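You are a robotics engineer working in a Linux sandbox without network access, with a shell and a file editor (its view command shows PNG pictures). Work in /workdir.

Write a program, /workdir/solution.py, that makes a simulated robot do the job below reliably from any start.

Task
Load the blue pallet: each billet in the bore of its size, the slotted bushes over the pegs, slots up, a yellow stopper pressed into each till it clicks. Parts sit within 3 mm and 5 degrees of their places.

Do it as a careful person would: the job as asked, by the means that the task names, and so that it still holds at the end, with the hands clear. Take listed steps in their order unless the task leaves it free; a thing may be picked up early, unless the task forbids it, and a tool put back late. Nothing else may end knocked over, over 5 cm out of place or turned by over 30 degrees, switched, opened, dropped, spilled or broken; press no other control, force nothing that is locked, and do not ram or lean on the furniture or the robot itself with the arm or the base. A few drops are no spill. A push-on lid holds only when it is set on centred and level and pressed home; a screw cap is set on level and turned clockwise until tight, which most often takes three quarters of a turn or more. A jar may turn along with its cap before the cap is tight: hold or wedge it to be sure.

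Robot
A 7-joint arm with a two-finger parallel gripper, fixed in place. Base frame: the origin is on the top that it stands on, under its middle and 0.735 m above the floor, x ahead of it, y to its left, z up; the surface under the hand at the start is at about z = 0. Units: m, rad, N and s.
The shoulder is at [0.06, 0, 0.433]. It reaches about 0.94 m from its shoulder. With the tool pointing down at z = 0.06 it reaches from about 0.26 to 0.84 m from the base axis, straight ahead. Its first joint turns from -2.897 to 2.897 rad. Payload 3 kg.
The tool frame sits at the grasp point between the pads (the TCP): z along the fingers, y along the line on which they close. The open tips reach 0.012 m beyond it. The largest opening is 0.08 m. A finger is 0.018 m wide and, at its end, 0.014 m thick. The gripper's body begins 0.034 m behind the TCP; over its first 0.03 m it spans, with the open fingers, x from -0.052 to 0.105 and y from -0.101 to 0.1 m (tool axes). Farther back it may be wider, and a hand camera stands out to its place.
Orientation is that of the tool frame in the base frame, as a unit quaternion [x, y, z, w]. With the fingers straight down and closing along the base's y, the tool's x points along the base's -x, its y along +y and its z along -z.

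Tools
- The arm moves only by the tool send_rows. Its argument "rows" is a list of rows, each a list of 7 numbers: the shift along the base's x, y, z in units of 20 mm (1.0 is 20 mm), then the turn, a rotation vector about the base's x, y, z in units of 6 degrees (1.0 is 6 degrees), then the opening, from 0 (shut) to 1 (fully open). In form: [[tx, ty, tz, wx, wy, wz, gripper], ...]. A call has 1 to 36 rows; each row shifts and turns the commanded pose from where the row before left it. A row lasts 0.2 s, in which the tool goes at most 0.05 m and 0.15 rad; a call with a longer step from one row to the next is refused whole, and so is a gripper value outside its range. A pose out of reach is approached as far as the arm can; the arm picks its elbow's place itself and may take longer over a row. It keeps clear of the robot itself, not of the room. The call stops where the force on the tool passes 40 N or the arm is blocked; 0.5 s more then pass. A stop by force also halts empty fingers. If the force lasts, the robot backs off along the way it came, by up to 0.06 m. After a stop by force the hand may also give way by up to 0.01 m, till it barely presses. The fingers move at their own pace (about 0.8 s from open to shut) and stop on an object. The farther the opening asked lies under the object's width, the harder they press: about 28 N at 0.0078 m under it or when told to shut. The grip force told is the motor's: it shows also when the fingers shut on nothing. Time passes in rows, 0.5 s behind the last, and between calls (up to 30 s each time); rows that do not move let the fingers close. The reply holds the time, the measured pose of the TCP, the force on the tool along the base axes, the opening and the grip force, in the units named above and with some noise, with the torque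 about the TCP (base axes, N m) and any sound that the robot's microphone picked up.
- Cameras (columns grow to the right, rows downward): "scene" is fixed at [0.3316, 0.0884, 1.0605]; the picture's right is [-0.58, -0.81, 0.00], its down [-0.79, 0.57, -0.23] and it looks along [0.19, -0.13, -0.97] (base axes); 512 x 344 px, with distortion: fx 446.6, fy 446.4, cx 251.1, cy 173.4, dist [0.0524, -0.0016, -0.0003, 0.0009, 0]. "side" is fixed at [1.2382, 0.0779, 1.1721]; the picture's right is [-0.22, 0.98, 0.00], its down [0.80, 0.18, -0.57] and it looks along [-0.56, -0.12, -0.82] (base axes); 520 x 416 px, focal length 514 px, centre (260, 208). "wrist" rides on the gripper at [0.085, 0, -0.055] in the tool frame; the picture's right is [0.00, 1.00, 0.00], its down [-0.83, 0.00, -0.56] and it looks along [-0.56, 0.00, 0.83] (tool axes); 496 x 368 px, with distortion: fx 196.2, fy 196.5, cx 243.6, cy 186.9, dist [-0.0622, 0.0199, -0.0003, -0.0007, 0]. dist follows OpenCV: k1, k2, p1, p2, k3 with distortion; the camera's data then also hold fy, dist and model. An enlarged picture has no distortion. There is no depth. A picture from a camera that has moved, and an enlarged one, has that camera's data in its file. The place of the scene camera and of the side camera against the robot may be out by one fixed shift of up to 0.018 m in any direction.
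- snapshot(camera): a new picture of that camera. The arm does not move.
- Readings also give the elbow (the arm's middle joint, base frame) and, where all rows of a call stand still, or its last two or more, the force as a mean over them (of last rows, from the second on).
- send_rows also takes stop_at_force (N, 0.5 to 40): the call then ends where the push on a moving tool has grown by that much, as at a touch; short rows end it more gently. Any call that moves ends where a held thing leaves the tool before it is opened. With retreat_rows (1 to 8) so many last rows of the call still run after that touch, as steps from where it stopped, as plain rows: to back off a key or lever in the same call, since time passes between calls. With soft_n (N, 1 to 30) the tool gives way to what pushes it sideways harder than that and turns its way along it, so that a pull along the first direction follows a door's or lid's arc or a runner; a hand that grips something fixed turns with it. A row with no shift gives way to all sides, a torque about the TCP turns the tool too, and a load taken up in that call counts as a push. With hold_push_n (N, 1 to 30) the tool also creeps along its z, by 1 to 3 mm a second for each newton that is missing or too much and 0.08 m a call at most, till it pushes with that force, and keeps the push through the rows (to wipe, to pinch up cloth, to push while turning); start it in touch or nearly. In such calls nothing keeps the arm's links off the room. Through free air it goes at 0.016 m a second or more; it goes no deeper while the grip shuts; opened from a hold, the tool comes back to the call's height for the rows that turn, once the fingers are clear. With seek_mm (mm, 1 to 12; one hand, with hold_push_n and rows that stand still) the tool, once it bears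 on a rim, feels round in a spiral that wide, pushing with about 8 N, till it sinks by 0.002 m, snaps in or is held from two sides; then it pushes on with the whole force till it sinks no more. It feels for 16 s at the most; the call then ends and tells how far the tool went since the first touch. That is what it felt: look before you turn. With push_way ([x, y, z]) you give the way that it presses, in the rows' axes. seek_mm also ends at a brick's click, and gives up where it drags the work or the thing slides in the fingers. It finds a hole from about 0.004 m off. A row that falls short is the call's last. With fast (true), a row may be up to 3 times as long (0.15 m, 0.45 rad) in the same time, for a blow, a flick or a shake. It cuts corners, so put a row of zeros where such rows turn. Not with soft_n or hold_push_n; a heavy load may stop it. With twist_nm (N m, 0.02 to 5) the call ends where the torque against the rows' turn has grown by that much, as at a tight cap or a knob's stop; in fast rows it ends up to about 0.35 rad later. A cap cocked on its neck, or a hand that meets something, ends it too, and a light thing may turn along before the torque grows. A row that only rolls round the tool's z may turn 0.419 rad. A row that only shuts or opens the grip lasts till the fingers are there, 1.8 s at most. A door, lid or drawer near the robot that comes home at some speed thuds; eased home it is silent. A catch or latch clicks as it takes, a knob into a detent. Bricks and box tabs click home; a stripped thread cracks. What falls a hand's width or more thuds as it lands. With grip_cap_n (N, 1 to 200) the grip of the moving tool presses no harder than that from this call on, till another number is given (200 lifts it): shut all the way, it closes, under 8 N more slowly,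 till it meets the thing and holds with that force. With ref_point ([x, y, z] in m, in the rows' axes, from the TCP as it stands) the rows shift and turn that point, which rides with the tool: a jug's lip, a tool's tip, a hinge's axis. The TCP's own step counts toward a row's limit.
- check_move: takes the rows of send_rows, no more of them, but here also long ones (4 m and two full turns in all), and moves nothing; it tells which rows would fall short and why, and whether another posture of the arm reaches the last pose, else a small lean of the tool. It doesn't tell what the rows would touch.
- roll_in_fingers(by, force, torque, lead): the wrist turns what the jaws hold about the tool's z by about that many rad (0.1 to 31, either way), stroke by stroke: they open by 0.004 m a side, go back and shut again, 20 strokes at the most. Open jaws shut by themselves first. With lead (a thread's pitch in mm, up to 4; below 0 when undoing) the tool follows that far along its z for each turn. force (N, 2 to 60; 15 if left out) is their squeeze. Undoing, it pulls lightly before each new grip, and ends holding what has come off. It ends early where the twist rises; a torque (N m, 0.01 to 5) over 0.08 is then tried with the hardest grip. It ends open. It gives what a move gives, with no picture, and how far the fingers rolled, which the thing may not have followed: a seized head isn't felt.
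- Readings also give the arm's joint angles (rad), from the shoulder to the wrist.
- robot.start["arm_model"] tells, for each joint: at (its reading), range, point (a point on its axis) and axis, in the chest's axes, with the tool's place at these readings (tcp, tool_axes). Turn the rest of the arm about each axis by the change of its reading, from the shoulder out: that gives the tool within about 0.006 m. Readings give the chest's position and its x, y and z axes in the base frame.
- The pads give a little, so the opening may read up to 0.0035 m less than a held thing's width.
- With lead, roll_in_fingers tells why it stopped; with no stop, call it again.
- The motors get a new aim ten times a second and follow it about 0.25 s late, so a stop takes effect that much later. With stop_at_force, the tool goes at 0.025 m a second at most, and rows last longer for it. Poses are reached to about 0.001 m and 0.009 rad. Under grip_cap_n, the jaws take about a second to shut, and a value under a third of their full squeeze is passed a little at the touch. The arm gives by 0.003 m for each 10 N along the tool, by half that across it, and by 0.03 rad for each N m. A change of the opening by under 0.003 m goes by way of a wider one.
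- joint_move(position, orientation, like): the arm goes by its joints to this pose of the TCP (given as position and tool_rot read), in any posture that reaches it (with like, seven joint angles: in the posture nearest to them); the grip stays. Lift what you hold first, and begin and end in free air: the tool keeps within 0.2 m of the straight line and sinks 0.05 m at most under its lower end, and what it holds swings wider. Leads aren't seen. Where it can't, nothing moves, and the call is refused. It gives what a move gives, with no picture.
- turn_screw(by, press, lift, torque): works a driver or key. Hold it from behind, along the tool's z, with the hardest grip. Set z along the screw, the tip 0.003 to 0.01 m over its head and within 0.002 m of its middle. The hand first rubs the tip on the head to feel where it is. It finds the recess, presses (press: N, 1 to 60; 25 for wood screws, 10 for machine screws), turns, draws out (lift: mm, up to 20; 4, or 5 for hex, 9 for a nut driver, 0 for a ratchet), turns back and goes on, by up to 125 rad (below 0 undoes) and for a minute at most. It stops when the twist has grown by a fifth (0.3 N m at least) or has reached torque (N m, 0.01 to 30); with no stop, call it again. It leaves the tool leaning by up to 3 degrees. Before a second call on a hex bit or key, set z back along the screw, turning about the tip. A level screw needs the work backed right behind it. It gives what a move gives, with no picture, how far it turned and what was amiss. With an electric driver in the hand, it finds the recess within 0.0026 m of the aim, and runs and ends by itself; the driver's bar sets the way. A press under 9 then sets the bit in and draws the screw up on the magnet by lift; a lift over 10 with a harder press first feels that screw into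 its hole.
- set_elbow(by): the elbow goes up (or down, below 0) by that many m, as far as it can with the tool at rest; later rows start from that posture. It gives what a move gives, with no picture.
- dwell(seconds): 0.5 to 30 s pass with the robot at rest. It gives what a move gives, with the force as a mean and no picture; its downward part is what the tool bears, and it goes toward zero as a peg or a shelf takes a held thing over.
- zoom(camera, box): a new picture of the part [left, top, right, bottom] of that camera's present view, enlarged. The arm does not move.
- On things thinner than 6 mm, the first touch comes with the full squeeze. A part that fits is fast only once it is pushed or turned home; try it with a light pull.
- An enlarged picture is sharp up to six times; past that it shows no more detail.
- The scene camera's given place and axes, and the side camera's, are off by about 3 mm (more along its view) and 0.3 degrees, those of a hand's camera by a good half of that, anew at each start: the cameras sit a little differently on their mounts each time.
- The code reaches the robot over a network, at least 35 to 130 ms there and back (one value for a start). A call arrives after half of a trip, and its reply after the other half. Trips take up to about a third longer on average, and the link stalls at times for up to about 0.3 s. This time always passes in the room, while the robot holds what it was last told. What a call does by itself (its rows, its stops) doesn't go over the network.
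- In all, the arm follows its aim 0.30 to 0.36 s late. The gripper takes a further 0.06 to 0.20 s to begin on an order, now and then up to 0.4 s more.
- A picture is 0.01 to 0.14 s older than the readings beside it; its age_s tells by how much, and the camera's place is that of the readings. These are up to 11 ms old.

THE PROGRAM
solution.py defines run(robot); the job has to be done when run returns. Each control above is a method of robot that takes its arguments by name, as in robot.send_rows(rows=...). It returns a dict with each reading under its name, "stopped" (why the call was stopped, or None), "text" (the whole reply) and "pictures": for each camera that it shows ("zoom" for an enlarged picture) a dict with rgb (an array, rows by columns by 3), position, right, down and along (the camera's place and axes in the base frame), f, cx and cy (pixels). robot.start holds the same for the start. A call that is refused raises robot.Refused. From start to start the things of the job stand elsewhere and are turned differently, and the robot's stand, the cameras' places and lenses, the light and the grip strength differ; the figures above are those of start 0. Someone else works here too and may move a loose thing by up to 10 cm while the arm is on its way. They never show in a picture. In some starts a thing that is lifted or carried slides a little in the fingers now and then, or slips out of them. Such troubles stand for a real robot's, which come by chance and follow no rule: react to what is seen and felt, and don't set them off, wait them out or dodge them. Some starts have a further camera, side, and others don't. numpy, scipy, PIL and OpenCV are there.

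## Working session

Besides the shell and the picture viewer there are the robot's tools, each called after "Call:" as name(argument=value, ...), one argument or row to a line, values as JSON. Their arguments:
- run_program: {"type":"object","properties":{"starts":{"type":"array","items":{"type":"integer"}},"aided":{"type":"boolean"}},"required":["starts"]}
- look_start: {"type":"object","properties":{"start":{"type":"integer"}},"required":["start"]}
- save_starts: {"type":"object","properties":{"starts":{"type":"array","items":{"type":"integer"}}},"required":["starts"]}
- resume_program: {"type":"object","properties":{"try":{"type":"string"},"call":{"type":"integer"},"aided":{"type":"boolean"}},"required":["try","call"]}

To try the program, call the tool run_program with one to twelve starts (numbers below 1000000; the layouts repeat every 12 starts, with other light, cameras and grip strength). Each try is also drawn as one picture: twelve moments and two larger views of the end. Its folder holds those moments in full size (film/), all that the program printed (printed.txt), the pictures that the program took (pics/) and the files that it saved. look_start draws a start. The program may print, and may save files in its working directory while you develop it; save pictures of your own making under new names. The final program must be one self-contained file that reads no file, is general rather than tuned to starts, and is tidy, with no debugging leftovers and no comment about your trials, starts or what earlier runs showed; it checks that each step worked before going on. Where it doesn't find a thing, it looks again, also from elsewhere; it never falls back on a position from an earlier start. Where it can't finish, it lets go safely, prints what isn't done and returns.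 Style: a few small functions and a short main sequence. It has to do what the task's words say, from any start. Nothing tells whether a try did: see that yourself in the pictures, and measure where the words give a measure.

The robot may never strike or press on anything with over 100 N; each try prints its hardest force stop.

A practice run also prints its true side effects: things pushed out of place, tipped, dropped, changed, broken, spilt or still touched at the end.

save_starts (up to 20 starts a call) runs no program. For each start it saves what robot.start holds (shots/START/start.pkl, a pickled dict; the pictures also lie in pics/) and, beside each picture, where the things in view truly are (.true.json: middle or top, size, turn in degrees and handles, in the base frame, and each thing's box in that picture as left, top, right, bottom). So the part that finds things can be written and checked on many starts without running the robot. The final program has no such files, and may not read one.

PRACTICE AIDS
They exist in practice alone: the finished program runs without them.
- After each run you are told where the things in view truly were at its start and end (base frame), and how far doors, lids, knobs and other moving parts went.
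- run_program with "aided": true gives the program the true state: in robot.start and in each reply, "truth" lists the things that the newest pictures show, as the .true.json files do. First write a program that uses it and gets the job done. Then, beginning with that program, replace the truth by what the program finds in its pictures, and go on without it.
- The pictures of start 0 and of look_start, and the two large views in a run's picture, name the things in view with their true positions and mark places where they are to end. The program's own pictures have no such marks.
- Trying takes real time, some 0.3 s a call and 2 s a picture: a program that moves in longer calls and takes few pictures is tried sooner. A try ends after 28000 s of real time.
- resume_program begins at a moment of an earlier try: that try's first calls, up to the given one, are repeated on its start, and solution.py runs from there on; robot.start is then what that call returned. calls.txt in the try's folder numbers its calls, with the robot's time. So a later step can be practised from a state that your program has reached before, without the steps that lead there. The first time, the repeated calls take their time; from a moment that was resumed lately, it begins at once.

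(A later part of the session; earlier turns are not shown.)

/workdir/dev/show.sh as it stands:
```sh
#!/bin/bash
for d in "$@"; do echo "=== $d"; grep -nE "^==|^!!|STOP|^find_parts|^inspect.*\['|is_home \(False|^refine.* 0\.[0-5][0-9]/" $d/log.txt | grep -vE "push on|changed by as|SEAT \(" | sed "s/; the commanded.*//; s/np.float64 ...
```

Call:
run_program(
  starts=[112,113,114,115,116,117,118,119,120,121,122,123],
)

```text
start 112: the program ran to its end; ended at 424 s after 195 calls; force stops 0; side effects: none; picture: runs/022_start112/film.png
truly, at the start (base frame, m): thirty five millimetre billet middle [0.907, -0.024, 0.025], turned -174.0 degrees; thirty millimetre billet middle [0.767, -0.194, 0.025], turned -174.0 degrees; twenty five millimetre billet middle [0.717, -0.125, 0.025], turned -92.0 degrees; twenty millimetre billet middle [0.618, 0.074, 0.025], turned -155.0 degrees; slotted bush middle [0.262, -0.12, 0.025], turned 5.0 degrees; slotted bush middle [0.343, -0.208, 0.025], turned -92.0 degrees; slotted bush middle [0.529, -0.196, 0.025], turned 179.0 degrees; slotted bush middle [0.523, -0.251, 0.025], turned 178.0 degrees; bush stopper middle [0.592, -0.184, 0.013], turned 37.0 degrees; bush stopper middle [0.748, 0.023, 0.013], turned 21.0 degrees; bush stopper middle [0.353, -0.076, 0.013], turned -98.0 degrees; bush stopper middle [0.248, -0.023, 0.013], turned -24.0 degrees; parts pallet middle [0.54, -0.025, 0.026], turned -180.0 degrees
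truly, at the end (base frame, m): thirty five millimetre billet middle [0.633, 0.005, 0.033], turned 54.0 degrees; thirty millimetre billet middle [0.571, 0.006, 0.033], turned -173.0 degrees; twenty five millimetre billet middle [0.509, 0.005, 0.033], turned -95.0 degrees; twenty millimetre billet middle [0.447, 0.005, 0.033], turned -161.0 degrees; slotted bush middle [0.633, -0.057, 0.053], turned 0.0 degrees; slotted bush middle [0.447, -0.057, 0.053], turned -94.0 degrees; slotted bush middle [0.509, -0.058, 0.053], turned 179.0 degrees; slotted bush middle [0.571, -0.058, 0.053], turned -145.0 degrees; bush stopper middle [0.447, -0.057, 0.082], turned 33.0 degrees; bush stopper middle [0.509, -0.058, 0.082], turned 27.0 degrees; bush stopper middle [0.571, -0.058, 0.082], turned -105.0 degrees; bush stopper middle [0.633, -0.057, 0.082], turned 8.0 degrees; parts pallet middle [0.54, -0.025, 0.026], turned -180.0 degrees; bore plug middle [0.435, -0.265, 0.018], turned 90.0 degrees; bore plug middle [0.4, -0.245, 0.018], turned 90.0 degrees; pulse button middle [0.492, -0.355, 0.075], slid to -0.0 (shut 0.0, open 0.004)
truly, parts that move: pulse button slides from 0 (shut) to 4 (open) mm: -0 at the start, -0 to -0 on the way, -0 at the end; comparator head slides from 0 (shut) to 42 (open) mm: 0.3 at the start, 0.3 to 0.3 on the way, 0.3 at the end; demagnetiser power switch turns from 0 (shut) to 60 (open) degrees: 0 at the start, 0 to 0 on the way, 0 at the end; vice jaw slides from 0 (shut) to 36 (open) mm: 0 at the start, 0 to 0 on the way, 0 at the end
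The pallet is loaded.

start 113: the program ran to its end; ended at 472 s after 245 calls; force stops 0; side effects: none; picture: runs/022_start113/film.png
truly, at the start (base frame, m): thirty five millimetre billet middle [0.759, -0.123, 0.025], turned -150.0 degrees; thirty millimetre billet middle [0.648, -0.131, 0.025], turned 3.0 degrees; twenty five millimetre billet middle [0.754, 0.02, 0.025], turned -45.0 degrees; twenty millimetre billet middle [0.712, -0.029, 0.025], turned 36.0 degrees; slotted bush middle [0.454, -0.214, 0.025], turned -85.0 degrees; slotted bush middle [0.194, 0.055, 0.025], turned 169.0 degrees; slotted bush middle [0.267, 0.039, 0.025], turned -96.0 degrees; slotted bush middle [0.331, -0.165, 0.025], turned 136.0 degrees; bush stopper middle [0.409, -0.151, 0.013], turned -112.0 degrees; bush stopper middle [0.767, -0.027, 0.013], turned 0.0 degrees; bush stopper middle [0.252, -0.269, 0.013], turned -77.0 degrees; bush stopper middle [0.301, -0.097, 0.013], turned 72.0 degrees; parts pallet middle [0.49, -0.025, 0.026], turned -180.0 degrees; bore plug middle [0.35, -0.245, 0.018], turned 90.0 degrees; bore plug middle [0.385, -0.265, 0.018], turned 90.0 degrees; pulse button middle [0.442, -0.355, 0.075], slid to -0.0 (shut 0.0, open 0.004)
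truly, at the end (base frame, m): thirty five millimetre billet middle [0.583, 0.005, 0.033], turned -170.0 degrees; thirty millimetre billet middle [0.521, 0.006, 0.033], turned 0.0 degrees; twenty five millimetre billet middle [0.459, 0.005, 0.033], turned -46.0 degrees; twenty millimetre billet middle [0.397, 0.005, 0.033], turned 39.0 degrees; slotted bush middle [0.397, -0.058, 0.053], turned -81.0 degrees; slotted bush middle [0.583, -0.058, 0.053], turned -144.0 degrees; slotted bush middle [0.521, -0.057, 0.053], turned -95.0 degrees; slotted bush middle [0.459, -0.058, 0.053], turned 129.0 degrees; bush stopper middle [0.459, -0.058, 0.082], turned -111.0 degrees; bush stopper middle [0.397, -0.058, 0.082], turned 8.0 degrees; bush stopper middle [0.521, -0.057, 0.082], turned -75.0 degrees; bush stopper middle [0.583, -0.058, 0.082], turned 73.0 degrees; parts pallet middle [0.49, -0.025, 0.026], turned -180.0 degrees; bore plug middle [0.385, -0.265, 0.018], turned 90.0 degrees; bore plug middle [0.35, -0.245, 0.018], turned 90.0 degrees; pulse button middle [0.442, -0.355, 0.075], slid to -0.0 (shut 0.0, open 0.004)
truly, parts that move: pulse button slides from 0 (shut) to 4 (open) mm: -0 at the start, -0 to -0 on the way, -0 at the end; comparator head slides from 0 (shut) to 42 (open) mm: 0.3 at the start, 0.3 to 0.3 on the way, 0.3 at the end; demagnetiser power switch turns from 0 (shut) to 60 (open) degrees: 0 at the start, 0 to 0 on the way, 0 at the end; vice jaw slides from 0 (shut) to 36 (open) mm: 0 at the start, 0 to 0 on the way, 0 at the end; vice crank turns from 0 (shut) to 3240 (open) degrees: 0 at the start, 0 to 0 on the way, 0 at the end; comparator power button slides from 0 (shut) to 4 (open) mm: -0 at the start, -0 to -0 on the way,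 -0 at the end
Looking again: the part has slipped out of the fingers
The pallet is loaded.

start 114: the program ran to its end; ended at 1311 s after 798 calls; force stops 0; side effects: none; picture: runs/022_start114/film.png
truly, at the start (base frame, m): thirty five millimetre billet middle [0.679, -0.015, 0.025], turned 13.0 degrees; thirty millimetre billet middle [0.684, -0.205, 0.025], turned -81.0 degrees; twenty five millimetre billet middle [0.551, 0.134, 0.025], turned 33.0 degrees; twenty millimetre billet middle [0.472, -0.176, 0.025], turned -91.0 degrees; slotted bush middle [0.215, 0.108, 0.025], turned 113.0 degrees; slotted bush middle [0.468, 0.129, 0.025], turned 122.0 degrees; slotted bush middle [0.447, -0.127, 0.025], turned 73.0 degrees; slotted bush middle [0.186, 0.051, 0.025], turned -166.0 degrees; bush stopper middle [0.534, -0.124, 0.013], turned -178.0 degrees; bush stopper middle [0.629, 0.049, 0.013], turned -161.0 degrees; bush stopper middle [0.537, -0.077, 0.013], turned -50.0 degrees; bush stopper middle [0.214, -0.093, 0.013], turned -107.0 degrees; parts pallet middle [0.44, 0.025, 0.026], turned -180.0 degrees
truly, at the end (base frame, m): thirty five millimetre billet middle [0.533, 0.055, 0.033], turned -9.0 degrees; thirty millimetre billet middle [0.715, -0.327, 0.015], turned 150.0 degrees; twenty five millimetre billet middle [0.409, 0.055, 0.033], turned 26.0 degrees; twenty millimetre billet middle [0.347, 0.056, 0.033], turned -27.0 degrees; slotted bush middle [0.471, -0.007, 0.053], turned 111.0 degrees; slotted bush middle [0.347, -0.008, 0.053], turned 162.0 degrees; slotted bush middle [0.409, -0.008, 0.053], turned 135.0 degrees; slotted bush middle [0.533, -0.008, 0.053], turned -110.0 degrees; bush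 stopper middle [0.409, -0.008, 0.082], turned -180.0 degrees; bush stopper middle [0.347, -0.008, 0.082], turned -168.0 degrees; bush stopper middle [0.471, -0.007, 0.082], turned -41.0 degrees; bush stopper middle [0.533, -0.008, 0.082], turned -63.0 degrees; parts pallet middle [0.44, 0.025, 0.026], turned -180.0 degrees; bore plug middle [0.335, -0.215, 0.018], turned 90.0 degrees; bore plug middle [0.3, -0.195, 0.018], turned 90.0 degrees; pulse button middle [0.392, -0.305, 0.075], slid to -0.0 (shut 0.0, open 0.004)
truly, parts that move: pulse button slides from 0 (shut) to 4 (open) mm: -0 at the start, -0 to -0 on the way, -0 at the end; comparator head slides from 0 (shut) to 42 (open) mm: 0.3 at the start, 0.3 to 0.3 on the way, 0.3 at the end; demagnetiser power switch turns from 0 (shut) to 60 (open) degrees: 0 at the start, 0 to 0 on the way, 0 at the end; vice jaw slides from 0 (shut) to 36 (open) mm: 0 at the start, 0 to 0 on the way, 0 at the end; vice crank turns from 0 (shut) to 3240 (open) degrees: 0 at the start, 0 to 0 on the way, 0 at the end
Looking again: the part has slipped out of the fingers
Looking again: the slotted bush is no longer where it was
Looking again: the 30 mm billet is no longer where it was
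Not loaded: 30 mm billet

start 115: the program ran to its end; ended at 389 s after 184 calls; force stops 0; side effects: none; picture: runs/022_start115/film.png
truly, at the start (base frame, m): thirty five millimetre billet middle [0.718, -0.027, 0.025], turned 55.0 degrees; thirty millimetre billet middle [0.387, -0.095, 0.025], turned 64.0 degrees; twenty five millimetre billet middle [0.712, -0.089, 0.025], turned 70.0 degrees; twenty millimetre billet middle [0.769, -0.09, 0.025], turned -152.0 degrees; slotted bush middle [0.501, 0.118, 0.025], turned -90.0 degrees; slotted bush middle [0.325, -0.089, 0.025], turned 50.0 degrees; slotted bush middle [0.598, -0.099, 0.025], turned 173.0 degrees; slotted bush middle [0.254, -0.079, 0.025], turned 122.0 degrees; bush stopper middle [0.683, 0.035, 0.013], turned -108.0 degrees; bush stopper middle [0.567, -0.168, 0.013], turned 14.0 degrees; bush stopper middle [0.522, -0.097, 0.013], turned -162.0 degrees; bush stopper middle [0.28, 0.079, 0.013], turned -65.0 degrees; pulse button middle [0.442, -0.305, 0.075], slid to -0.0 (shut 0.0, open 0.004); bore plug middle [0.385, -0.215, 0.018], turned 90.0 degrees; bore plug middle [0.35, -0.195, 0.018], turned 90.0 degrees; demagnetiser power switch middle [0.442, -0.38, 0.081], turned to 0.0 degrees (shut 0.0, open 60.0)
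truly, at the end (base frame, m): thirty five millimetre billet middle [0.583, 0.055, 0.033], turned 49.0 degrees; thirty millimetre billet middle [0.521, 0.055, 0.033], turned 58.0 degrees; twenty five millimetre billet middle [0.459, 0.055, 0.033], turned 70.0 degrees; twenty millimetre billet middle [0.397, 0.055, 0.033], turned -151.0 degrees; slotted bush middle [0.459, -0.008, 0.053], turned -46.0 degrees; slotted bush middle [0.521, -0.008, 0.053], turned 52.0 degrees; slotted bush middle [0.397, -0.007, 0.053], turned 152.0 degrees; slotted bush middle [0.583, -0.008, 0.053], turned 84.0 degrees; bush stopper middle [0.459, -0.008, 0.082], turned -112.0 degrees; bush stopper middle [0.397, -0.007, 0.082], turned 16.0 degrees; bush stopper middle [0.521, -0.008, 0.082], turned -167.0 degrees; bush stopper middle [0.583, -0.008, 0.082], turned -70.0 degrees; parts pallet middle [0.49, 0.025, 0.026], turned -180.0 degrees; bore plug middle [0.385, -0.215, 0.018], turned 90.0 degrees; bore plug middle [0.35, -0.195, 0.018], turned 90.0 degrees; pulse button middle [0.442, -0.305, 0.075], slid to -0.0 (shut 0.0, open 0.004)
truly, parts that move: pulse button slides from 0 (shut) to 4 (open) mm: -0 at the start, -0 to -0 on the way, -0 at the end; demagnetiser power switch turns from 0 (shut) to 60 (open) degrees: 0 at the start, 0 to 0 on the way, 0 at the end; comparator head slides from 0 (shut) to 42 (open) mm: 0.3 at the start, 0.3 to 0.3 on the way, 0.3 at the end; vice jaw slides from 0 (shut) to 36 (open) mm: 0 at the start, 0 to 0 on the way, 0 at the end; vice crank turns from 0 (shut) to 3240 (open) degrees: 0 at the start, 0 to 0 on the way, 0 at the end
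The pallet is loaded.

start 116: the program did not end by itself; ended at 342 s after 165 calls; force stops 0; side effects: none; picture: runs/022_start116/film.png
truly, at the start (base frame, m): thirty five millimetre billet middle [0.68, 0.386, 0.025], turned 9.0 degrees; thirty millimetre billet middle [0.499, 0.509, 0.025], turned 9.0 degrees; twenty five millimetre billet middle [0.482, 0.219, 0.025], turned 33.0 degrees; twenty millimetre billet middle [0.412, 0.599, 0.025], turned 63.0 degrees; slotted bush middle [0.426, 0.529, 0.025], turned 85.0 degrees; slotted bush middle [0.162, 0.198, 0.025], turned -116.0 degrees; slotted bush middle [0.308, 0.149, 0.025], turned 101.0 degrees; slotted bush middle [0.167, 0.278, 0.025], turned -168.0 degrees; bush stopper middle [0.442, 0.279, 0.013], turned 22.0 degrees; bush stopper middle [0.508, 0.63, 0.013], turned -32.0 degrees; bush stopper middle [0.362, 0.244, 0.013], turned 143.0 degrees; bush stopper middle [0.249, 0.167, 0.013], turned -65.0 degrees; pulse button middle [0.528, 0.097, 0.075], slid to -0.0 (shut 0.0, open 0.004); demagnetiser power switch middle [0.581, 0.044, 0.081], turned to 0.0 degrees (shut 0.0, open 60.0); bore plug middle [0.424, 0.12, 0.018], turned 135.0 degrees; bore plug middle [0.385, 0.11, 0.018], turned 135.0 degrees
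truly, at the end (base frame, m): thirty five millimetre billet middle [0.373, 0.45, 0.033], turned -28.0 degrees; thirty millimetre billet middle [0.329, 0.406, 0.033], turned 17.0 degrees; twenty five millimetre billet middle [0.286, 0.363, 0.033], turned 33.0 degrees; twenty millimetre billet middle [0.242, 0.319, 0.033], turned 64.0 degrees; slotted bush middle [0.286, 0.274, 0.053], turned 80.0 degrees; slotted bush middle [0.418, 0.407, 0.053], turned -115.0 degrees; slotted bush middle [0.331, 0.318, 0.053], turned 105.0 degrees; slotted bush middle [0.375, 0.362, 0.053], turned -174.0 degrees; bush stopper middle [0.286, 0.274, 0.082], turned 21.0 degrees; bush stopper middle [0.375, 0.362, 0.082], turned -37.0 degrees; bush stopper middle [0.331, 0.318, 0.082], turned 138.0 degrees; bush stopper middle [0.249, 0.167, 0.013], turned -65.0 degrees; parts pallet middle [0.329, 0.364, 0.026], turned -135.0 degrees; bore plug middle [0.424, 0.12, 0.018], turned 135.0 degrees; bore plug middle [0.385, 0.11, 0.018], turned 135.0 degrees; pulse button middle [0.528, 0.097, 0.075], slid to -0.0 (shut 0.0, open 0.004)
truly, parts that move: pulse button slides from 0 (shut) to 4 (open) mm: -0 at the start, -0 to -0 on the way, -0 at the end; demagnetiser power switch turns from 0 (shut) to 60 (open) degrees: 0 at the start, 0 to 0 on the way, 0 at the end; comparator head slides from 0 (shut) to 42 (open) mm: 0.3 at the start, 0.3 to 0.3 on the way, 0.3 at the end; vice jaw slides from 0 (shut) to 36 (open) mm: 0 at the start, 0 to 0 on the way, 0 at the end; vice crank turns from 0 (shut) to 3240 (open) degrees: 0 at the start, 0 to 0 on the way, 0 at the end

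start 117: the program ran to its end; ended at 461 s after 240 calls; force stops 0; side effects: none; picture: runs/022_start117/film.png
truly, at the start (base frame, m): thirty five millimetre billet middle [0.706, -0.114, 0.025], turned 99.0 degrees; thirty millimetre billet middle [0.516, -0.229, 0.025], turned 19.0 degrees; twenty five millimetre billet middle [0.793, 0.028, 0.025], turned -106.0 degrees; twenty millimetre billet middle [0.622, -0.139, 0.025], turned -126.0 degrees; slotted bush middle [0.436, -0.185, 0.025], turned -111.0 degrees; slotted bush middle [0.369, -0.113, 0.025], turned -111.0 degrees; slotted bush middle [0.258, -0.199, 0.025], turned -121.0 degrees; slotted bush middle [0.317, -0.031, 0.025], turned -42.0 degrees; bush stopper middle [0.875, -0.001, 0.013], turned -112.0 degrees; bush stopper middle [0.474, -0.133, 0.013], turned 180.0 degrees; bush stopper middle [0.338, 0.07, 0.013], turned -148.0 degrees; bush stopper middle [0.369, -0.174, 0.013], turned -80.0 degrees; pulse button middle [0.492, -0.355, 0.075], slid to -0.0 (shut 0.0, open 0.004); bore plug middle [0.435, -0.265, 0.018], turned 90.0 degrees; bore plug middle [0.4, -0.245, 0.018], turned 90.0 degrees; demagnetiser power switch middle [0.492, -0.43, 0.081], turned to 0.0 degrees (shut 0.0, open 60.0)
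truly, at the end (base frame, m): thirty five millimetre billet middle [0.633, 0.005, 0.033], turned 79.0 degrees; thirty millimetre billet middle [0.571, 0.005, 0.033], turned 12.0 degrees; twenty five millimetre billet middle [0.509, 0.005, 0.033], turned -107.0 degrees; twenty millimetre billet middle [0.447, 0.005, 0.033], turned -126.0 degrees; slotted bush middle [0.509, -0.058, 0.053], turned -109.0 degrees; slotted bush middle [0.447, -0.058, 0.053], turned -114.0 degrees; slotted bush middle [0.633, -0.058, 0.053], turned -127.0 degrees; slotted bush middle [0.571, -0.058, 0.053], turned -43.0 degrees; bush stopper middle [0.633, -0.058, 0.082], turned -118.0 degrees; bush stopper middle [0.571, -0.058, 0.082], turned 176.0 degrees; bush stopper middle [0.509, -0.058, 0.082], turned -155.0 degrees; bush stopper middle [0.447, -0.058, 0.082], turned -74.0 degrees; parts pallet middle [0.54, -0.025, 0.026], turned 180.0 degrees; bore plug middle [0.435, -0.265, 0.018], turned 90.0 degrees; bore plug middle [0.4, -0.245, 0.018], turned 90.0 degrees; pulse button middle [0.492, -0.355, 0.075], slid to -0.0 (shut 0.0, open 0.004)
truly, parts that move: pulse button slides from 0 (shut) to 4 (open) mm: -0 at the start, -0 to -0 on the way, -0 at the end; demagnetiser power switch turns from 0 (shut) to 60 (open) degrees: 0 at the start, 0 to 0 on the way, 0 at the end; comparator head slides from 0 (shut) to 42 (open) mm: 0.3 at the start, 0.3 to 0.3 on the way, 0.3 at the end; vice jaw slides from 0 (shut) to 36 (open) mm: 0 at the start, 0 to 0 on the way, 0 at the end; vice crank turns from 0 (shut) to 3240 (open) degrees: 0 at the start, 0 to 0 on the way, 0 at the end
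Looking again: the 30 mm billet is no longer where it was
The pallet is loaded.

start 118: the program ran to its end; ended at 869 s after 466 calls; force stops 0; side effects: none; picture: runs/022_start118/film.png
truly, at the start (base frame, m): thirty five millimetre billet middle [0.664, -0.106, 0.025], turned -152.0 degrees; thirty millimetre billet middle [0.689, -0.174, 0.025], turned -81.0 degrees; twenty five millimetre billet middle [0.429, -0.187, 0.025], turned 148.0 degrees; twenty millimetre billet middle [0.683, 0.014, 0.025], turned -167.0 degrees; slotted bush middle [0.224, -0.057, 0.025], turned 152.0 degrees; slotted bush middle [0.436, 0.08, 0.025], turned 129.0 degrees; slotted bush middle [0.295, -0.185, 0.025], turned 177.0 degrees; slotted bush middle [0.161, -0.062, 0.025], turned -59.0 degrees; bush stopper middle [0.553, -0.145, 0.013], turned -2.0 degrees; bush stopper middle [0.293, -0.133, 0.013], turned 80.0 degrees; bush stopper middle [0.229, 0.021, 0.013], turned 104.0 degrees; bush stopper middle [0.499, -0.163, 0.013], turned 55.0 degrees; pulse button middle [0.392, -0.355, 0.075], slid to -0.0 (shut 0.0, open 0.004); demagnetiser power switch middle [0.392, -0.43, 0.081], turned to 0.0 degrees (shut 0.0, open 60.0); comparator head middle [0.2, -0.463, 0.187], slid to 0.0003 (shut 0.0, open 0.042); bore plug middle [0.335, -0.265, 0.018], turned 90.0 degrees
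truly, at the end (base frame, m): thirty five millimetre billet middle [0.532, 0.007, 0.033], turned -171.0 degrees; thirty millimetre billet middle [0.469, 0.006, 0.033], turned -177.0 degrees; twenty five millimetre billet middle [0.408, 0.006, 0.033], turned 146.0 degrees; twenty millimetre billet middle [0.345, 0.005, 0.033], turned -167.0 degrees; slotted bush middle [0.47, -0.056, 0.053], turned 148.0 degrees; slotted bush middle [0.408, -0.057, 0.053], turned 138.0 degrees; slotted bush middle [0.346, -0.057, 0.053], turned -168.0 degrees; slotted bush middle [0.532, -0.056, 0.053], turned 11.0 degrees; bush stopper middle [0.346, -0.057, 0.082], turned 3.0 degrees; bush stopper middle [0.532, -0.056, 0.082], turned 155.0 degrees; bush stopper middle [0.47, -0.056, 0.082], turned 134.0 degrees; bush stopper middle [0.408, -0.057, 0.082], turned 51.0 degrees; parts pallet middle [0.439, -0.024, 0.026], turned -179.0 degrees; bore plug middle [0.335, -0.265, 0.018], turned 90.0 degrees; bore plug middle [0.3, -0.245, 0.018], turned 90.0 degrees; pulse button middle [0.392, -0.355, 0.075], slid to -0.0 (shut 0.0, open 0.004)
truly, parts that move: pulse button slides from 0 (shut) to 4 (open) mm: -0 at the start, -0 to -0 on the way, -0 at the end; demagnetiser power switch turns from 0 (shut) to 60 (open) degrees: 0 at the start, 0 to 0 on the way, 0 at the end; comparator head slides from 0 (shut) to 42 (open) mm: 0.3 at the start, 0.3 to 0.3 on the way, 0.3 at the end; vice jaw slides from 0 (shut) to 36 (open) mm: 0 at the start, 0 to 0 on the way, 0 at the end; vice crank turns from 0 (shut) to 3240 (open) degrees: 0 at the start, 0 to 0 on the way, 0 at the end
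Looking again: the hand didn't get to where it should
Looking again: the part has slipped out of the fingers
Looking again: the slotted bush is no longer where it was
Looking again: the part has slipped out of the fingers
The pallet is loaded.

start 119: the program ran to its end; ended at 739 s after 390 calls; force stops 0; side effects: none; picture: runs/022_start119/film.png
truly, at the start (base frame, m): thirty five millimetre billet middle [0.798, -0.08, 0.025], turned -173.0 degrees; thirty millimetre billet middle [0.747, 0.029, 0.025], turned 105.0 degrees; twenty five millimetre billet middle [0.596, -0.25, 0.025], turned 119.0 degrees; twenty millimetre billet middle [0.506, 0.071, 0.025], turned 0.0 degrees; slotted bush middle [0.719, -0.057, 0.025], turned 105.0 degrees; slotted bush middle [0.295, -0.209, 0.025], turned 37.0 degrees; slotted bush middle [0.641, 0.076, 0.025], turned -39.0 degrees; slotted bush middle [0.25, -0.029, 0.025], turned 170.0 degrees; bush stopper middle [0.646, -0.141, 0.013], turned -111.0 degrees; bush stopper middle [0.741, -0.122, 0.013], turned 117.0 degrees; bush stopper middle [0.526, -0.195, 0.013], turned 37.0 degrees; bush stopper middle [0.336, -0.023, 0.013], turned 75.0 degrees; bore plug middle [0.4, -0.245, 0.018], turned 90.0 degrees; bore plug middle [0.435, -0.265, 0.018], turned 90.0 degrees; pulse button middle [0.492, -0.355, 0.075], slid to -0.0 (shut 0.0, open 0.004); comparator head middle [0.3, -0.463, 0.187], slid to 0.0003 (shut 0.0, open 0.042)
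truly, at the end (base frame, m): thirty five millimetre billet middle [0.633, 0.006, 0.033], turned -121.0 degrees; thirty millimetre billet middle [0.571, 0.005, 0.033], turned 13.0 degrees; twenty five millimetre billet middle [0.509, 0.005, 0.033], turned 115.0 degrees; twenty millimetre billet middle [0.447, 0.005, 0.033], turned 22.0 degrees; slotted bush middle [0.633, -0.058, 0.053], turned -156.0 degrees; slotted bush middle [0.447, -0.057, 0.053], turned 39.0 degrees; slotted bush middle [0.509, -0.058, 0.053], turned -53.0 degrees; slotted bush middle [0.571, -0.057, 0.053], turned 172.0 degrees; bush stopper middle [0.509, -0.058, 0.082], turned -53.0 degrees; bush stopper middle [0.447, -0.057, 0.082], turned 116.0 degrees; bush stopper middle [0.571, -0.057, 0.082], turned 38.0 degrees; bush stopper middle [0.633, -0.058, 0.082], turned 51.0 degrees; parts pallet middle [0.54, -0.025, 0.026], turned -180.0 degrees; bore plug middle [0.435, -0.265, 0.018], turned 90.0 degrees; bore plug middle [0.4, -0.245, 0.018], turned 90.0 degrees; pulse button middle [0.492, -0.355, 0.075], slid to -0.0 (shut 0.0, open 0.004)
truly, parts that move: pulse button slides from 0 (shut) to 4 (open) mm: -0 at the start, -0 to -0 on the way, -0 at the end; comparator head slides from 0 (shut) to 42 (open) mm: 0.3 at the start, 0.3 to 0.3 on the way, 0.3 at the end; demagnetiser power switch turns from 0 (shut) to 60 (open) degrees: 0 at the start, 0 to 0 on the way, 0 at the end; vice jaw slides from 0 (shut) to 36 (open) mm: 0 at the start, 0 to 0 on the way, 0 at the end; vice crank turns from 0 (shut) to 3240 (open) degrees: 0 at the start, 0 to 0 on the way, 0 at the end
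Looking again: the part has slipped out of the fingers
Looking again: the part has slipped out of the fingers
Looking again: the part has slipped out of the fingers
The pallet is loaded.

start 120: the program ran to its end; ended at 605 s after 278 calls; force stops 0; side effects: none; picture: runs/022_start120/film.png
truly, at the start (base frame, m): thirty five millimetre billet middle [0.63, -0.197, 0.025], turned 127.0 degrees; thirty millimetre billet middle [0.598, 0.077, 0.025], turned -43.0 degrees; twenty five millimetre billet middle [0.913, -0.073, 0.025], turned -50.0 degrees; twenty millimetre billet middle [0.73, -0.043, 0.025], turned -62.0 degrees; slotted bush middle [0.409, -0.162, 0.025], turned -119.0 degrees; slotted bush middle [0.257, 0.05, 0.025], turned -164.0 degrees; slotted bush middle [0.278, -0.125, 0.025], turned 91.0 degrees; slotted bush middle [0.337, -0.078, 0.025], turned 131.0 degrees; bush stopper middle [0.81, -0.099, 0.013], turned -14.0 degrees; bush stopper middle [0.75, 0.06, 0.013], turned -43.0 degrees; bush stopper middle [0.317, -0.242, 0.013], turned 34.0 degrees; bush stopper middle [0.19, -0.13, 0.013], turned -112.0 degrees; bore plug middle [0.4, -0.245, 0.018], turned 90.0 degrees; bore plug middle [0.435, -0.265, 0.018], turned 90.0 degrees; pulse button middle [0.492, -0.355, 0.075], slid to -0.0 (shut 0.0, open 0.004); comparator head middle [0.3, -0.463, 0.187], slid to 0.0003 (shut 0.0, open 0.042)
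truly, at the end (base frame, m): thirty five millimetre billet middle [0.633, 0.005, 0.033], turned 102.0 degrees; thirty millimetre billet middle [0.571, 0.005, 0.033], turned -66.0 degrees; twenty five millimetre billet middle [0.509, 0.005, 0.033], turned -165.0 degrees; twenty millimetre billet middle [0.447, 0.005, 0.033], turned -57.0 degrees; slotted bush middle [0.447, -0.058, 0.053], turned -118.0 degrees; slotted bush middle [0.633, -0.058, 0.053], turned -169.0 degrees; slotted bush middle [0.571, -0.058, 0.053], turned 85.0 degrees; slotted bush middle [0.509, -0.058, 0.053], turned 119.0 degrees; bush stopper middle [0.571, -0.058, 0.082], turned -12.0 degrees; bush stopper middle [0.509, -0.058, 0.082], turned -40.0 degrees; bush stopper middle [0.447, -0.058, 0.082], turned 39.0 degrees; bush stopper middle [0.633, -0.058, 0.082], turned 163.0 degrees; parts pallet middle [0.54, -0.025, 0.026], turned -180.0 degrees; bore plug middle [0.435, -0.265, 0.018], turned 90.0 degrees; bore plug middle [0.4, -0.245, 0.018], turned 90.0 degrees; pulse button middle [0.492, -0.355, 0.075], slid to -0.0 (shut 0.0, open 0.004)
truly, parts that move: pulse button slides from 0 (shut) to 4 (open) mm: -0 at the start, -0 to -0 on the way, -0 at the end; comparator head slides from 0 (shut) to 42 (open) mm: 0.3 at the start, 0.3 to 0.3 on the way, 0.3 at the end; demagnetiser power switch turns from 0 (shut) to 60 (open) degrees: 0 at the start, 0 to 0 on the way, 0 at the end; vice jaw slides from 0 (shut) to 36 (open) mm: 0 at the start, 0 to 0 on the way, 0 at the end; vice crank turns from 0 (shut) to 3240 (open) degrees: 0 at the start, 0 to 0 on the way, 0 at the end; comparator power button slides from 0 (shut) to 4 (open) mm: -0 at the start, -0 to -0 on the way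, -0 at the end
Looking again: the part has slipped out of the fingers
The pallet is loaded.

start 121: the program ran to its end; ended at 636 s after 318 calls; force stops 0; side effects: none; picture: runs/022_start121/film.png
truly, at the start (base frame, m): thirty five millimetre billet middle [0.491, -0.519, 0.025], turned -32.0 degrees; thirty millimetre billet middle [0.374, -0.737, 0.025], turned -169.0 degrees; twenty five millimetre billet middle [0.221, -0.406, 0.025], turned 78.0 degrees; twenty millimetre billet middle [0.319, -0.539, 0.025], turned -78.0 degrees; slotted bush middle [0.165, -0.337, 0.025], turned 22.0 degrees; slotted bush middle [0.184, -0.248, 0.025], turned -129.0 degrees; slotted bush middle [0.074, -0.258, 0.025], turned -121.0 degrees; slotted bush middle [0.262, -0.221, 0.025], turned 154.0 degrees; bush stopper middle [0.464, -0.604, 0.013], turned 96.0 degrees; bush stopper middle [0.419, -0.657, 0.013], turned 70.0 degrees; bush stopper middle [0.262, -0.587, 0.013], turned -90.0 degrees; bush stopper middle [0.336, -0.231, 0.013], turned -145.0 degrees; parts pallet middle [0.364, -0.4, 0.026], turned 135.0 degrees; bore plug middle [0.11, -0.456, 0.018], turned 45.0 degrees; bore plug middle [0.12, -0.495, 0.018], turned 45.0 degrees; pulse button middle [0.097, -0.599, 0.075], slid to -0.0 (shut 0.0, open 0.004)
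truly, at the end (base frame, m): thirty five millimetre billet middle [0.451, -0.444, 0.033], turned -31.0 degrees; thirty millimetre billet middle [0.407, -0.4, 0.033], turned 150.0 degrees; twenty five millimetre billet middle [0.364, -0.356, 0.033], turned 81.0 degrees; twenty millimetre billet middle [0.32, -0.313, 0.033], turned -78.0 degrees; slotted bush middle [0.275, -0.357, 0.053], turned 20.0 degrees; slotted bush middle [0.363, -0.444, 0.053], turned -137.0 degrees; slotted bush middle [0.407, -0.489, 0.053], turned -119.0 degrees; slotted bush middle [0.319, -0.401, 0.053], turned 159.0 degrees; bush stopper middle [0.275, -0.357, 0.082], turned 94.0 degrees; bush stopper middle [0.407, -0.489, 0.082], turned 24.0 degrees; bush stopper middle [0.319, -0.401, 0.082], turned -91.0 degrees; bush stopper middle [0.363, -0.444, 0.082], turned -146.0 degrees; parts pallet middle [0.364, -0.4, 0.026], turned 135.0 degrees; bore plug middle [0.12, -0.495, 0.018], turned 45.0 degrees; bore plug middle [0.11, -0.456, 0.018], turned 45.0 degrees; pulse button middle [0.097, -0.599, 0.075], slid to -0.0 (shut 0.0, open 0.004)
truly, parts that move: pulse button slides from 0 (shut) to 4 (open) mm: -0 at the start, -0 to -0 on the way, -0 at the end; comparator head slides from 0 (shut) to 42 (open) mm: 0.3 at the start, 0.3 to 0.3 on the way, 0.3 at the end; comparator power button slides from 0 (shut) to 4 (open) mm: -0 at the start, -0 to -0 on the way, -0 at the end; demagnetiser power switch turns from 0 (shut) to 60 (open) degrees: 0 at the start, 0 to 0 on the way, 0 at the end; vice jaw slides from 0 (shut) to 36 (open) mm: 0 at the start, 0 to 0 on the way, 0 at the end
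Looking again: the part has slipped out of the fingers
Looking again: the fingers missed the stopper
The pallet is loaded.

start 122: the program ran to its end; ended at 393 s after 185 calls; force stops 0; side effects: none; picture: runs/022_start122/film.png
truly, at the start (base frame, m): thirty five millimetre billet middle [0.908, 0.039, 0.025], turned -1.0 degrees; thirty millimetre billet middle [0.803, -0.108, 0.025], turned -6.0 degrees; twenty five millimetre billet middle [0.728, -0.026, 0.025], turned 103.0 degrees; twenty millimetre billet middle [0.709, -0.081, 0.025], turned -167.0 degrees; slotted bush middle [0.464, -0.16, 0.025], turned 78.0 degrees; slotted bush middle [0.322, -0.287, 0.025], turned 53.0 degrees; slotted bush middle [0.298, -0.043, 0.025], turned 157.0 degrees; slotted bush middle [0.533, 0.075, 0.025], turned 81.0 degrees; bush stopper middle [0.713, 0.059, 0.013], turned -95.0 degrees; bush stopper middle [0.524, -0.145, 0.013], turned 40.0 degrees; bush stopper middle [0.376, -0.125, 0.013], turned -118.0 degrees; bush stopper middle [0.564, -0.238, 0.013], turned -13.0 degrees; comparator head middle [0.3, -0.463, 0.187], slid to 0.0003 (shut 0.0, open 0.042); pulse button middle [0.492, -0.355, 0.075], slid to -0.0 (shut 0.0, open 0.004); comparator power button middle [0.194, -0.442, 0.055], slid to -0.0 (shut 0.0, open 0.004); demagnetiser power switch middle [0.492, -0.43, 0.081], turned to 0.0 degrees (shut 0.0, open 60.0)
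truly, at the end (base frame, m): thirty five millimetre billet middle [0.633, 0.005, 0.033], turned -138.0 degrees; thirty millimetre billet middle [0.571, 0.005, 0.033], turned -27.0 degrees; twenty five millimetre billet middle [0.509, 0.005, 0.033], turned 106.0 degrees; twenty millimetre billet middle [0.447, 0.005, 0.033], turned -174.0 degrees; slotted bush middle [0.447, -0.058, 0.053], turned 77.0 degrees; slotted bush middle [0.633, -0.058, 0.053], turned 50.0 degrees; slotted bush middle [0.571, -0.058, 0.053], turned 160.0 degrees; slotted bush middle [0.509, -0.058, 0.053], turned 95.0 degrees; bush stopper middle [0.447, -0.058, 0.082], turned -94.0 degrees; bush stopper middle [0.633, -0.058, 0.082], turned 36.0 degrees; bush stopper middle [0.509, -0.058, 0.082], turned -119.0 degrees; bush stopper middle [0.571, -0.058, 0.082], turned -9.0 degrees; parts pallet middle [0.54, -0.025, 0.026], turned 180.0 degrees; bore plug middle [0.435, -0.265, 0.018], turned 90.0 degrees; bore plug middle [0.4, -0.245, 0.018], turned 90.0 degrees; pulse button middle [0.492, -0.355, 0.075], slid to -0.0 (shut 0.0, open 0.004)
truly, parts that move: comparator head slides from 0 (shut) to 42 (open) mm: 0.3 at the start, 0.3 to 0.3 on the way, 0.3 at the end; pulse button slides from 0 (shut) to 4 (open) mm: -0 at the start, -0 to -0 on the way, -0 at the end; comparator power button slides from 0 (shut) to 4 (open) mm: -0 at the start, -0 to -0 on the way, -0 at the end; demagnetiser power switch turns from 0 (shut) to 60 (open) degrees: 0 at the start, 0 to 0 on the way, 0 at the end; vice jaw slides from 0 (shut) to 36 (open) mm: 0 at the start, 0 to 0 on the way, 0 at the end; vice crank turns from 0 (shut) to 3240 (open) degrees: 0 at the start, 0 to 0 on the way,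 0 at the end
The pallet is loaded.

start 123: the program ran to its end; ended at 526 s after 255 calls; force stops 0; side effects: none; picture: runs/022_start123/film.png
truly, at the start (base frame, m): thirty five millimetre billet middle [0.665, 0.271, 0.025], turned -38.0 degrees; thirty millimetre billet middle [0.57, 0.332, 0.025], turned -131.0 degrees; twenty five millimetre billet middle [0.613, 0.393, 0.025], turned -21.0 degrees; twenty millimetre billet middle [0.545, 0.215, 0.025], turned -40.0 degrees; slotted bush middle [0.392, 0.114, 0.025], turned 29.0 degrees; slotted bush middle [0.243, 0.187, 0.025], turned 74.0 degrees; slotted bush middle [0.267, 0.241, 0.025], turned -152.0 degrees; slotted bush middle [0.435, 0.161, 0.025], turned 112.0 degrees; bush stopper middle [0.519, 0.294, 0.013], turned 135.0 degrees; bush stopper middle [0.613, 0.607, 0.013], turned 49.0 degrees; bush stopper middle [0.162, 0.217, 0.013], turned -70.0 degrees; bush stopper middle [0.469, 0.221, 0.013], turned -121.0 degrees
truly, at the end (base frame, m): thirty five millimetre billet middle [0.444, 0.451, 0.033], turned -42.0 degrees; thirty millimetre billet middle [0.4, 0.407, 0.033], turned -129.0 degrees; twenty five millimetre billet middle [0.356, 0.363, 0.033], turned -20.0 degrees; twenty millimetre billet middle [0.312, 0.32, 0.033], turned -42.0 degrees; slotted bush middle [0.357, 0.275, 0.053], turned 23.0 degrees; slotted bush middle [0.488, 0.406, 0.053], turned 72.0 degrees; slotted bush middle [0.445, 0.363, 0.053], turned -158.0 degrees; slotted bush middle [0.401, 0.318, 0.053], turned 118.0 degrees; bush stopper middle [0.401, 0.318, 0.082], turned 130.0 degrees; bush stopper middle [0.445, 0.363, 0.082], turned 45.0 degrees; bush stopper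 middle [0.488, 0.406, 0.082], turned 43.0 degrees; bush stopper middle [0.357, 0.275, 0.082], turned -135.0 degrees; parts pallet middle [0.4, 0.364, 0.026], turned -135.0 degrees; bore plug middle [0.495, 0.12, 0.018], turned 135.0 degrees; bore plug middle [0.456, 0.11, 0.018], turned 135.0 degrees; pulse button middle [0.599, 0.097, 0.075], slid to -0.0 (shut 0.0, open 0.004)
truly, parts that move: pulse button slides from 0 (shut) to 4 (open) mm: -0 at the start, -0 to -0 on the way, -0 at the end; comparator head slides from 0 (shut) to 42 (open) mm: 0.3 at the start, 0.3 to 0.3 on the way, 0.3 at the end; demagnetiser power switch turns from 0 (shut) to 60 (open) degrees: 0 at the start, 0 to 0 on the way, 0 at the end; vice jaw slides from 0 (shut) to 36 (open) mm: 0 at the start, 0 to 0 on the way, 0 at the end; vice crank turns from 0 (shut) to 3240 (open) degrees: 0 at the start, 0 to 0 on the way, 0 at the end
Looking again: the part has slipped out of the fingers
The pallet is loaded.
```

```bash
cd /workdir; ls runs/022_start116 runs/022_start116/pics | head -20; cat runs/022_start116/printed.txt; tail -8 runs/022_start116/calls.txt; tail -12 runs/022_start116/log.txt 2>/dev/null | cut -c1-220; ls -la --time-style=full-iso runs/022_start11[4-8]/film.png
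```

```text
runs/022_start116:
calls.txt
film
film.png
pics
printed.txt
solution.py

runs/022_start116/pics:
000_scene.json
000_scene.png
000_side.json
000_side.png
000_wrist.json
000_wrist.png
002_zoom.json
002_zoom.png
005_zoom.json
005_zoom.png
007_zoom.json
158 327.2 s send_rows
159 334.5 s send_rows
160 334.6 s zoom
161 336.7 s send_rows
162 338.9 s send_rows
163 340.2 s send_rows
164 342.1 s send_rows
165 342.2 s zoom
-rw-r--r-- 1 agent agent 1422480 1970-01-01 00:00:00.000000000 +0000 runs/022_start114/film.png
-rw-r--r-- 1 agent agent 1539228 1970-01-01 00:00:00.000000000 +0000 runs/022_start115/film.png
-rw-r--r-- 1 agent agent 1458078 1970-01-01 00:00:00.000000000 +0000 runs/022_start116/film.png
-rw-r--r-- 1 agent agent 1458417 1970-01-01 00:00:00.000000000 +0000 runs/022_start117/film.png
-rw-r--r-- 1 agent agent 1404495 1970-01-01 00:00:00.000000000 +0000 runs/022_start118/film.png
```

```bash
cd /workdir; W=200 dev/show.sh runs/022_start114 runs/022_start118 runs/022_start121
```

```text
=== runs/022_start114
46:find_parts  ...st[0.214, -0.093, 0.0] 20[0.473, -0.177, 0.0] MISSING, []) (8.2s)
116: #70 t134 send 34 {} [0.6322, -0.1536, 0.092] w 0.0002 F [-0.9, -0.1, 0.8] J [-0.1, 0.7, -0.2, 2.0, 0.2, 0.4, -0.6] STOP stopped in row 12: the held thing left the tool
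117:!! the part has slipped out of the fingers
179:inspect (array([ 0.7139, -0.2971, 0.0004]), [30[0.702, -0.349, 0.015, 1.044, 1.571]]) (2.3s)
180:find_parts ...st[0.534, -0.124, 0.0] 30[0.702, -0.349, 0.015, 1.044, 1.571] MISSING, []) (12.6s)
182:== NO PLAN 30 mm billet (24.4s)
215:!! the slotted bush is no longer where it was
261:inspect (array([ 0.3979, -0.1851, 0.0001]), [sl[0.397, -0.185, 0.0], 30[0.333, -0.22, 0.0]]) (4.4s)
262:find_parts ...sl[0.397, -0.185, 0.0] 30[0.333, -0.22, 0.0] MISSING, []) (10.1s)
270:!! the 30 mm billet is no longer where it was
381:find_parts ...st[0.534, -0.124, 0.0] st[0.214, -0.093, 0.0] MISSING, [30 mm billet]) (27.1s)
476:find_parts ...st[0.534, -0.124, 0.0] st[0.214, -0.093, 0.0] MISSING, [30 mm billet]) (26.1s)
478:== NO PLAN 30 mm billet (0.0s)
540:refine sl [-1.4 0.4 0. 0. 0. ] 0.57/26 
541:refine sl [-0.4 -0.2 -0. 0. -0. ] 0.56/15 
542:refine sl [ 0.4 1.4 -0. 0. 0. ] 0.53/10 
543:refine sl [ 0.2 -0.4 -0. 0. 0. ] 0.57/13 
561:== slotted bush cost 4.92 [0.1866 0.052 0.0002 0.1283 0. ] grip [ 0. 0. 40.6] [ 0. 50.] [ 0.6539 -0.1011 0. 0.8785 0. ] STAGE (1.4s)
567:refine sl [-0.1 -0.7 0. 0. -0. ] 0.50/17 
568:refine sl [-0.9 -1.3 -0. 0. 0. ] 0.44/8 
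569:refine sl [-1.1 -0.3 -0. 0. 0. ] 0.58/34 
693:== stopper cost 4.45 [ 0.2139 -0.0926 0.0002 -0.5416 0. ] grip [ 0. 0. 29.] [ 0. 36.] [ 0.6539 -0.0971 0.0001 0.3615 0. ] STAGE (1.7s)
701:refine st [-1.1 1.2 -0. 0. 0. ] 0.41/0 
871:find_parts ...] 871:find_parts ([ MISSING, [30 mm billet]) (19.9s)
964:find_parts ...] 964:find_parts ([ MISSING, [30 mm billet]) (21.5s)
966:== NO PLAN 30 mm billet (0.0s)
1094:find_part ...] 1094:find_parts ([ MISSING, [30 mm billet]) (22.1s)
1185:find_part ...] 1185:find_parts ([ MISSING, [30 mm billet]) (22.8s)
1187:== NO PLAN 30 mm billet (0.0s)
1208:!! Not loaded: 30 mm billet
=== runs/022_start118
46:find_parts  ...st[0.499, -0.162, 0.0] sl[0.16, -0.062, 0.0] MISSING, []) (7.8s)
136:!! the hand didnt get to where it should
208:inspect (array([0.6338, 0.0052, 0.0005]), [30[0.663, -0.024, 0.015, 2.357, 1.571]]) (2.1s)
209:find_parts ...st[0.499, -0.163, 0.0] 30[0.663, -0.024, 0.015, 2.357, 1.571] MISSING, []) (16.6s)
211:== 30 mm billet cost 5.83 [ 0.6278 0.0118 0.0155 2.3574 -1.5708] grip [ 5.6 0. 42.2] [ 0. 68.] [ 0.6538 -0.0068 0.0005 1.2975 0. ] STAGE (4.3s)
250: #160 t279 send 16 {} [0.5977, 0.0057, 0.0908] w 0.0 F [-0.5, 0.0, 0.1] J [0.4, 0.7, -0.3, 2.2, 0.6, 0.4, -0.4] STOP stopped in row 8: the held thing left the tool
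251:!! the part has slipped out of the fingers
297:inspect (array([ 0.6538, -0.0068, 0.0005]), [30[0.655, -0.007, 0.001]]) (7.0s)
298:find_parts ...st[0.499, -0.162, 0.001] 30[0.655, -0.007, 0.001] MISSING, []) (13.2s)
361:!! the slotted bush is no longer where it was
407:inspect (array([ 0.3898, -0.2068, 0.0006]), [sl[0.392, -0.205, 0.001]]) (2.8s)
408:find_parts ...sl[0.161, -0.062, 0.001] sl[0.392, -0.205, 0.001] MISSING, []) (7.9s)
416:refine sl [-1. -1.7 0. 0. -0. ] 0.51/21 
443:refine sl [-1.4 -0.9 -0. 0. -0. ] 0.50/20 
471:refine sl [ 0.2 -0.9 -0. 0. 0. ] 0.55/11 
472:refine sl [ 0.3 1. -0. 0. -0. ] 0.55/11 
473:refine sl [ 0.1 -0.7 0. 0. 0. ] 0.58/13 
491:== slotted bush cost 6.35 [ 0.1609 -0.0618 0.0006 -0.0261 0. ] grip [ 0. 0. 40.] [ 0. 58.] [ 0.6618 -0.1388 -0. 1.0823 0. ] STAGE (1.7s)
498:refine sl [-0.8 -2.9 0. 0. -0. ] 0.54/27 
499:refine sl [ 1.5 0.5 0. 0. -0. ] 0.56/29 
500:refine sl [-1. 1.9 0. 0. -0. ] 0.51/22 
575:refine st [-1.6 1. -0. 0. -0. ] 0.44/4 
604:refine st [-0.1 -1.9 -0. 0. -0. ] 0.48/8 
610: #353 t653 send 21 {} [0.3963, -0.142, 0.0516] w 0.0 F [0.1, -0.6, -0.3] J [-0.3, 0.6, -0.1, 2.5, 0.7, 0.4, 0.0] STOP stopped in row 10: the held thing left the tool
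611:!! the part has slipped out of the fingers
657:inspect (array([ 0.2938, -0.1388, 0.0009]), [st[0.304, -0.14, 0.018, 3.016, 1.98]]) (2.8s)
658:find_parts ...658:find_parts ([st[0.229, 0.022, 0.001] st[0.304, -0.14, 0.018, 3.016, 1.98] MISSING, []) (5.9s)
660:== stopper cost 4.57 [ 0.2293 0.022 0.0009 -0.3942 0. ] grip [ 0. 0. 29.] [ 0. 36.] [ 0.4658 -0.1948 0.0009 0.076 0. ] STAGE (2.2s)
666:refine st [ 0.4 0.8 -0. 0. 0. ] 0.44/3 
667:refine st [0.2 0.5 0. 0. 0. ] 0.47/5 
668:refine st [-0.6 1.1 0. 0. -0. ] 0.45/3 
710:== stopper cost 29.70 [ 0.3042 -0.1401 0.0176 3.0157 1.98 ] grip [-5.9 -1.4 7.3] [210. -93.4] [ 0.4759 -0.1894 0.0167 -2.6476 1.98 ] STAGE (4.5s)
718:refine st [1.7 0.3 0. 9.4 0. ] 0.46/7 
719:refine st [ 1.9 0.2 0. 25.6 0. ] 0.55/19 
733:== stopper cost 11.19 [ 0.4759 -0.1894 0.0167 0.494 -1.98 ] grip [ 7.4 0. 12. ] [ 0. 112.] [ 0.6664 -0.1395 0.0081 0.7007 -1.13 ] STAGE (3.5s)
743:refine st [ 0.1 0.8 -0. -44.2 0. ] 0.44/4 
756:== stopper cost 5.28 [ 0.6664 -0.1395 0.0081 0.7007 -1.13 ] grip [ 5.9 0. 20.4] [ 0. 48.] [ 0.6578 -0.0068 -0. 1.0358 0. ] STAGE (4.2s)
788:refine st [0.4 1.7 0. 0. 0. ] 0.57/17 
827:!! The pallet is loaded.
=== runs/022_start121
46:find_parts  ...st[0.419, -0.657, 0.0] 20[0.32, -0.539, 0.0] MISSING, []) (8.3s)
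193:refine sl [-0.6 0.5 0. 0. 0. ] 0.57/32 
215:refine sl [-0.4 -0.9 0. 0. 0. ] 0.40/0 
220:refine sl [-2. 0.2 0. 0. 0. ] 0.56/31 
243:refine sl [ 0.3 -0.1 0. 0. 0. ] 0.57/14 
244:refine sl [-1.2 -0.8 0. 0. 0. ] 0.59/17 
247:refine sl [ 1.8 1.7 -0. 0. -0. ] 0.59/31 
278: #136 t276 send 25 {} [0.28, -0.4965, 0.0571] w 0.0003 F [-0.3, -0.7, 0.7] J [-0.9, 0.8, -0.2, 2.1, 0.5, 0.3, -0.5] STOP stopped in row 14: the held thing left the tool
279:!! the part has slipped out of the fingers
325:inspect (array([ 0.3302, -0.5416, 0.0002]), [st[0.335, -0.548, 0.017, 2.212, 1.98]]) (7.5s)
326:find_parts ...st[0.465, -0.604, 0.0] st[0.335, -0.548, 0.017, 2.212, 1.98] MISSING, []) (10.7s)
334:refine st [-0.3 -2.4 0. 0. -0. ] 0.46/6 
387:refine st [-1.2 -0.6 0. 0. -0. ] 0.55/16 
408:== stopper cost 35.92 [ 0.3346 -0.548 0.0169 2.2122 1.98 ] grip [-7.3 0. 9.3] [ 285. -113.4] [ 0.2973 -0.5724 0.0167 -3.3927 1.98 ] STAGE (6.2s)
415:refine st [ 0.9 -2.4 0. -33.5 0. ] 0.54/17 
416:refine st [ 2.8 0.4 0. -71.1 0. ] 0.58/22 
421:!! the fingers missed the stopper
468:inspect (array([ 0.3302, -0.5416, 0.0004]), [st[0.335, -0.547, 0.017, 2.266, 1.98]]) (2.9s)
469:find_parts ...] 469:find_parts ([st[0.335, -0.547, 0.017, 2.266, 1.98] MISSING, []) (6.1s)
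471:== stopper cost 31.04 [ 0.335 -0.5474 0.0171 2.2657 1.98 ] grip [-5.9 1.4 7.3] [150. -93.4] [ 0.2973 -0.5724 0.0171 -3.3927 1.98 ] STAGE (18.6s)
478:refine st [ 0.7 -1.4 0. -0.3 0. ] 0.49/11 
494:== stopper cost 37.00 [ 0.2973 -0.5724 0.0171 -0.2511 -1.98 ] grip [6.9 0. 6.5] [ 0. 120.] [ 0.2983 -0.5727 0.0134 -0.2511 -1.5708] STAGE (6.1s)
500:refine st [-1.2 0.2 0. 10.8 0. ] 0.59/23 
517:== stopper cost 31.01 [ 0.2983 -0.5727 0.0134 -0.2511 -1.5708] grip [ 5.9 0. 16. ] [ 0. 80.] [ 0.2908 -0.5799 0.0086 -1.1511 -1.13 ] STAGE (3.4s)
539:== stopper cost 5.81 [ 0.2908 -0.5799 0.0086 -1.1511 -1.13 ] grip [ 5.6 0. 20.8] [ 0. 44.] [ 0.1382 -0.3176 0.0004 -1.8529 0. ] STAGE (3.3s)
610:!! The pallet is loaded.
```

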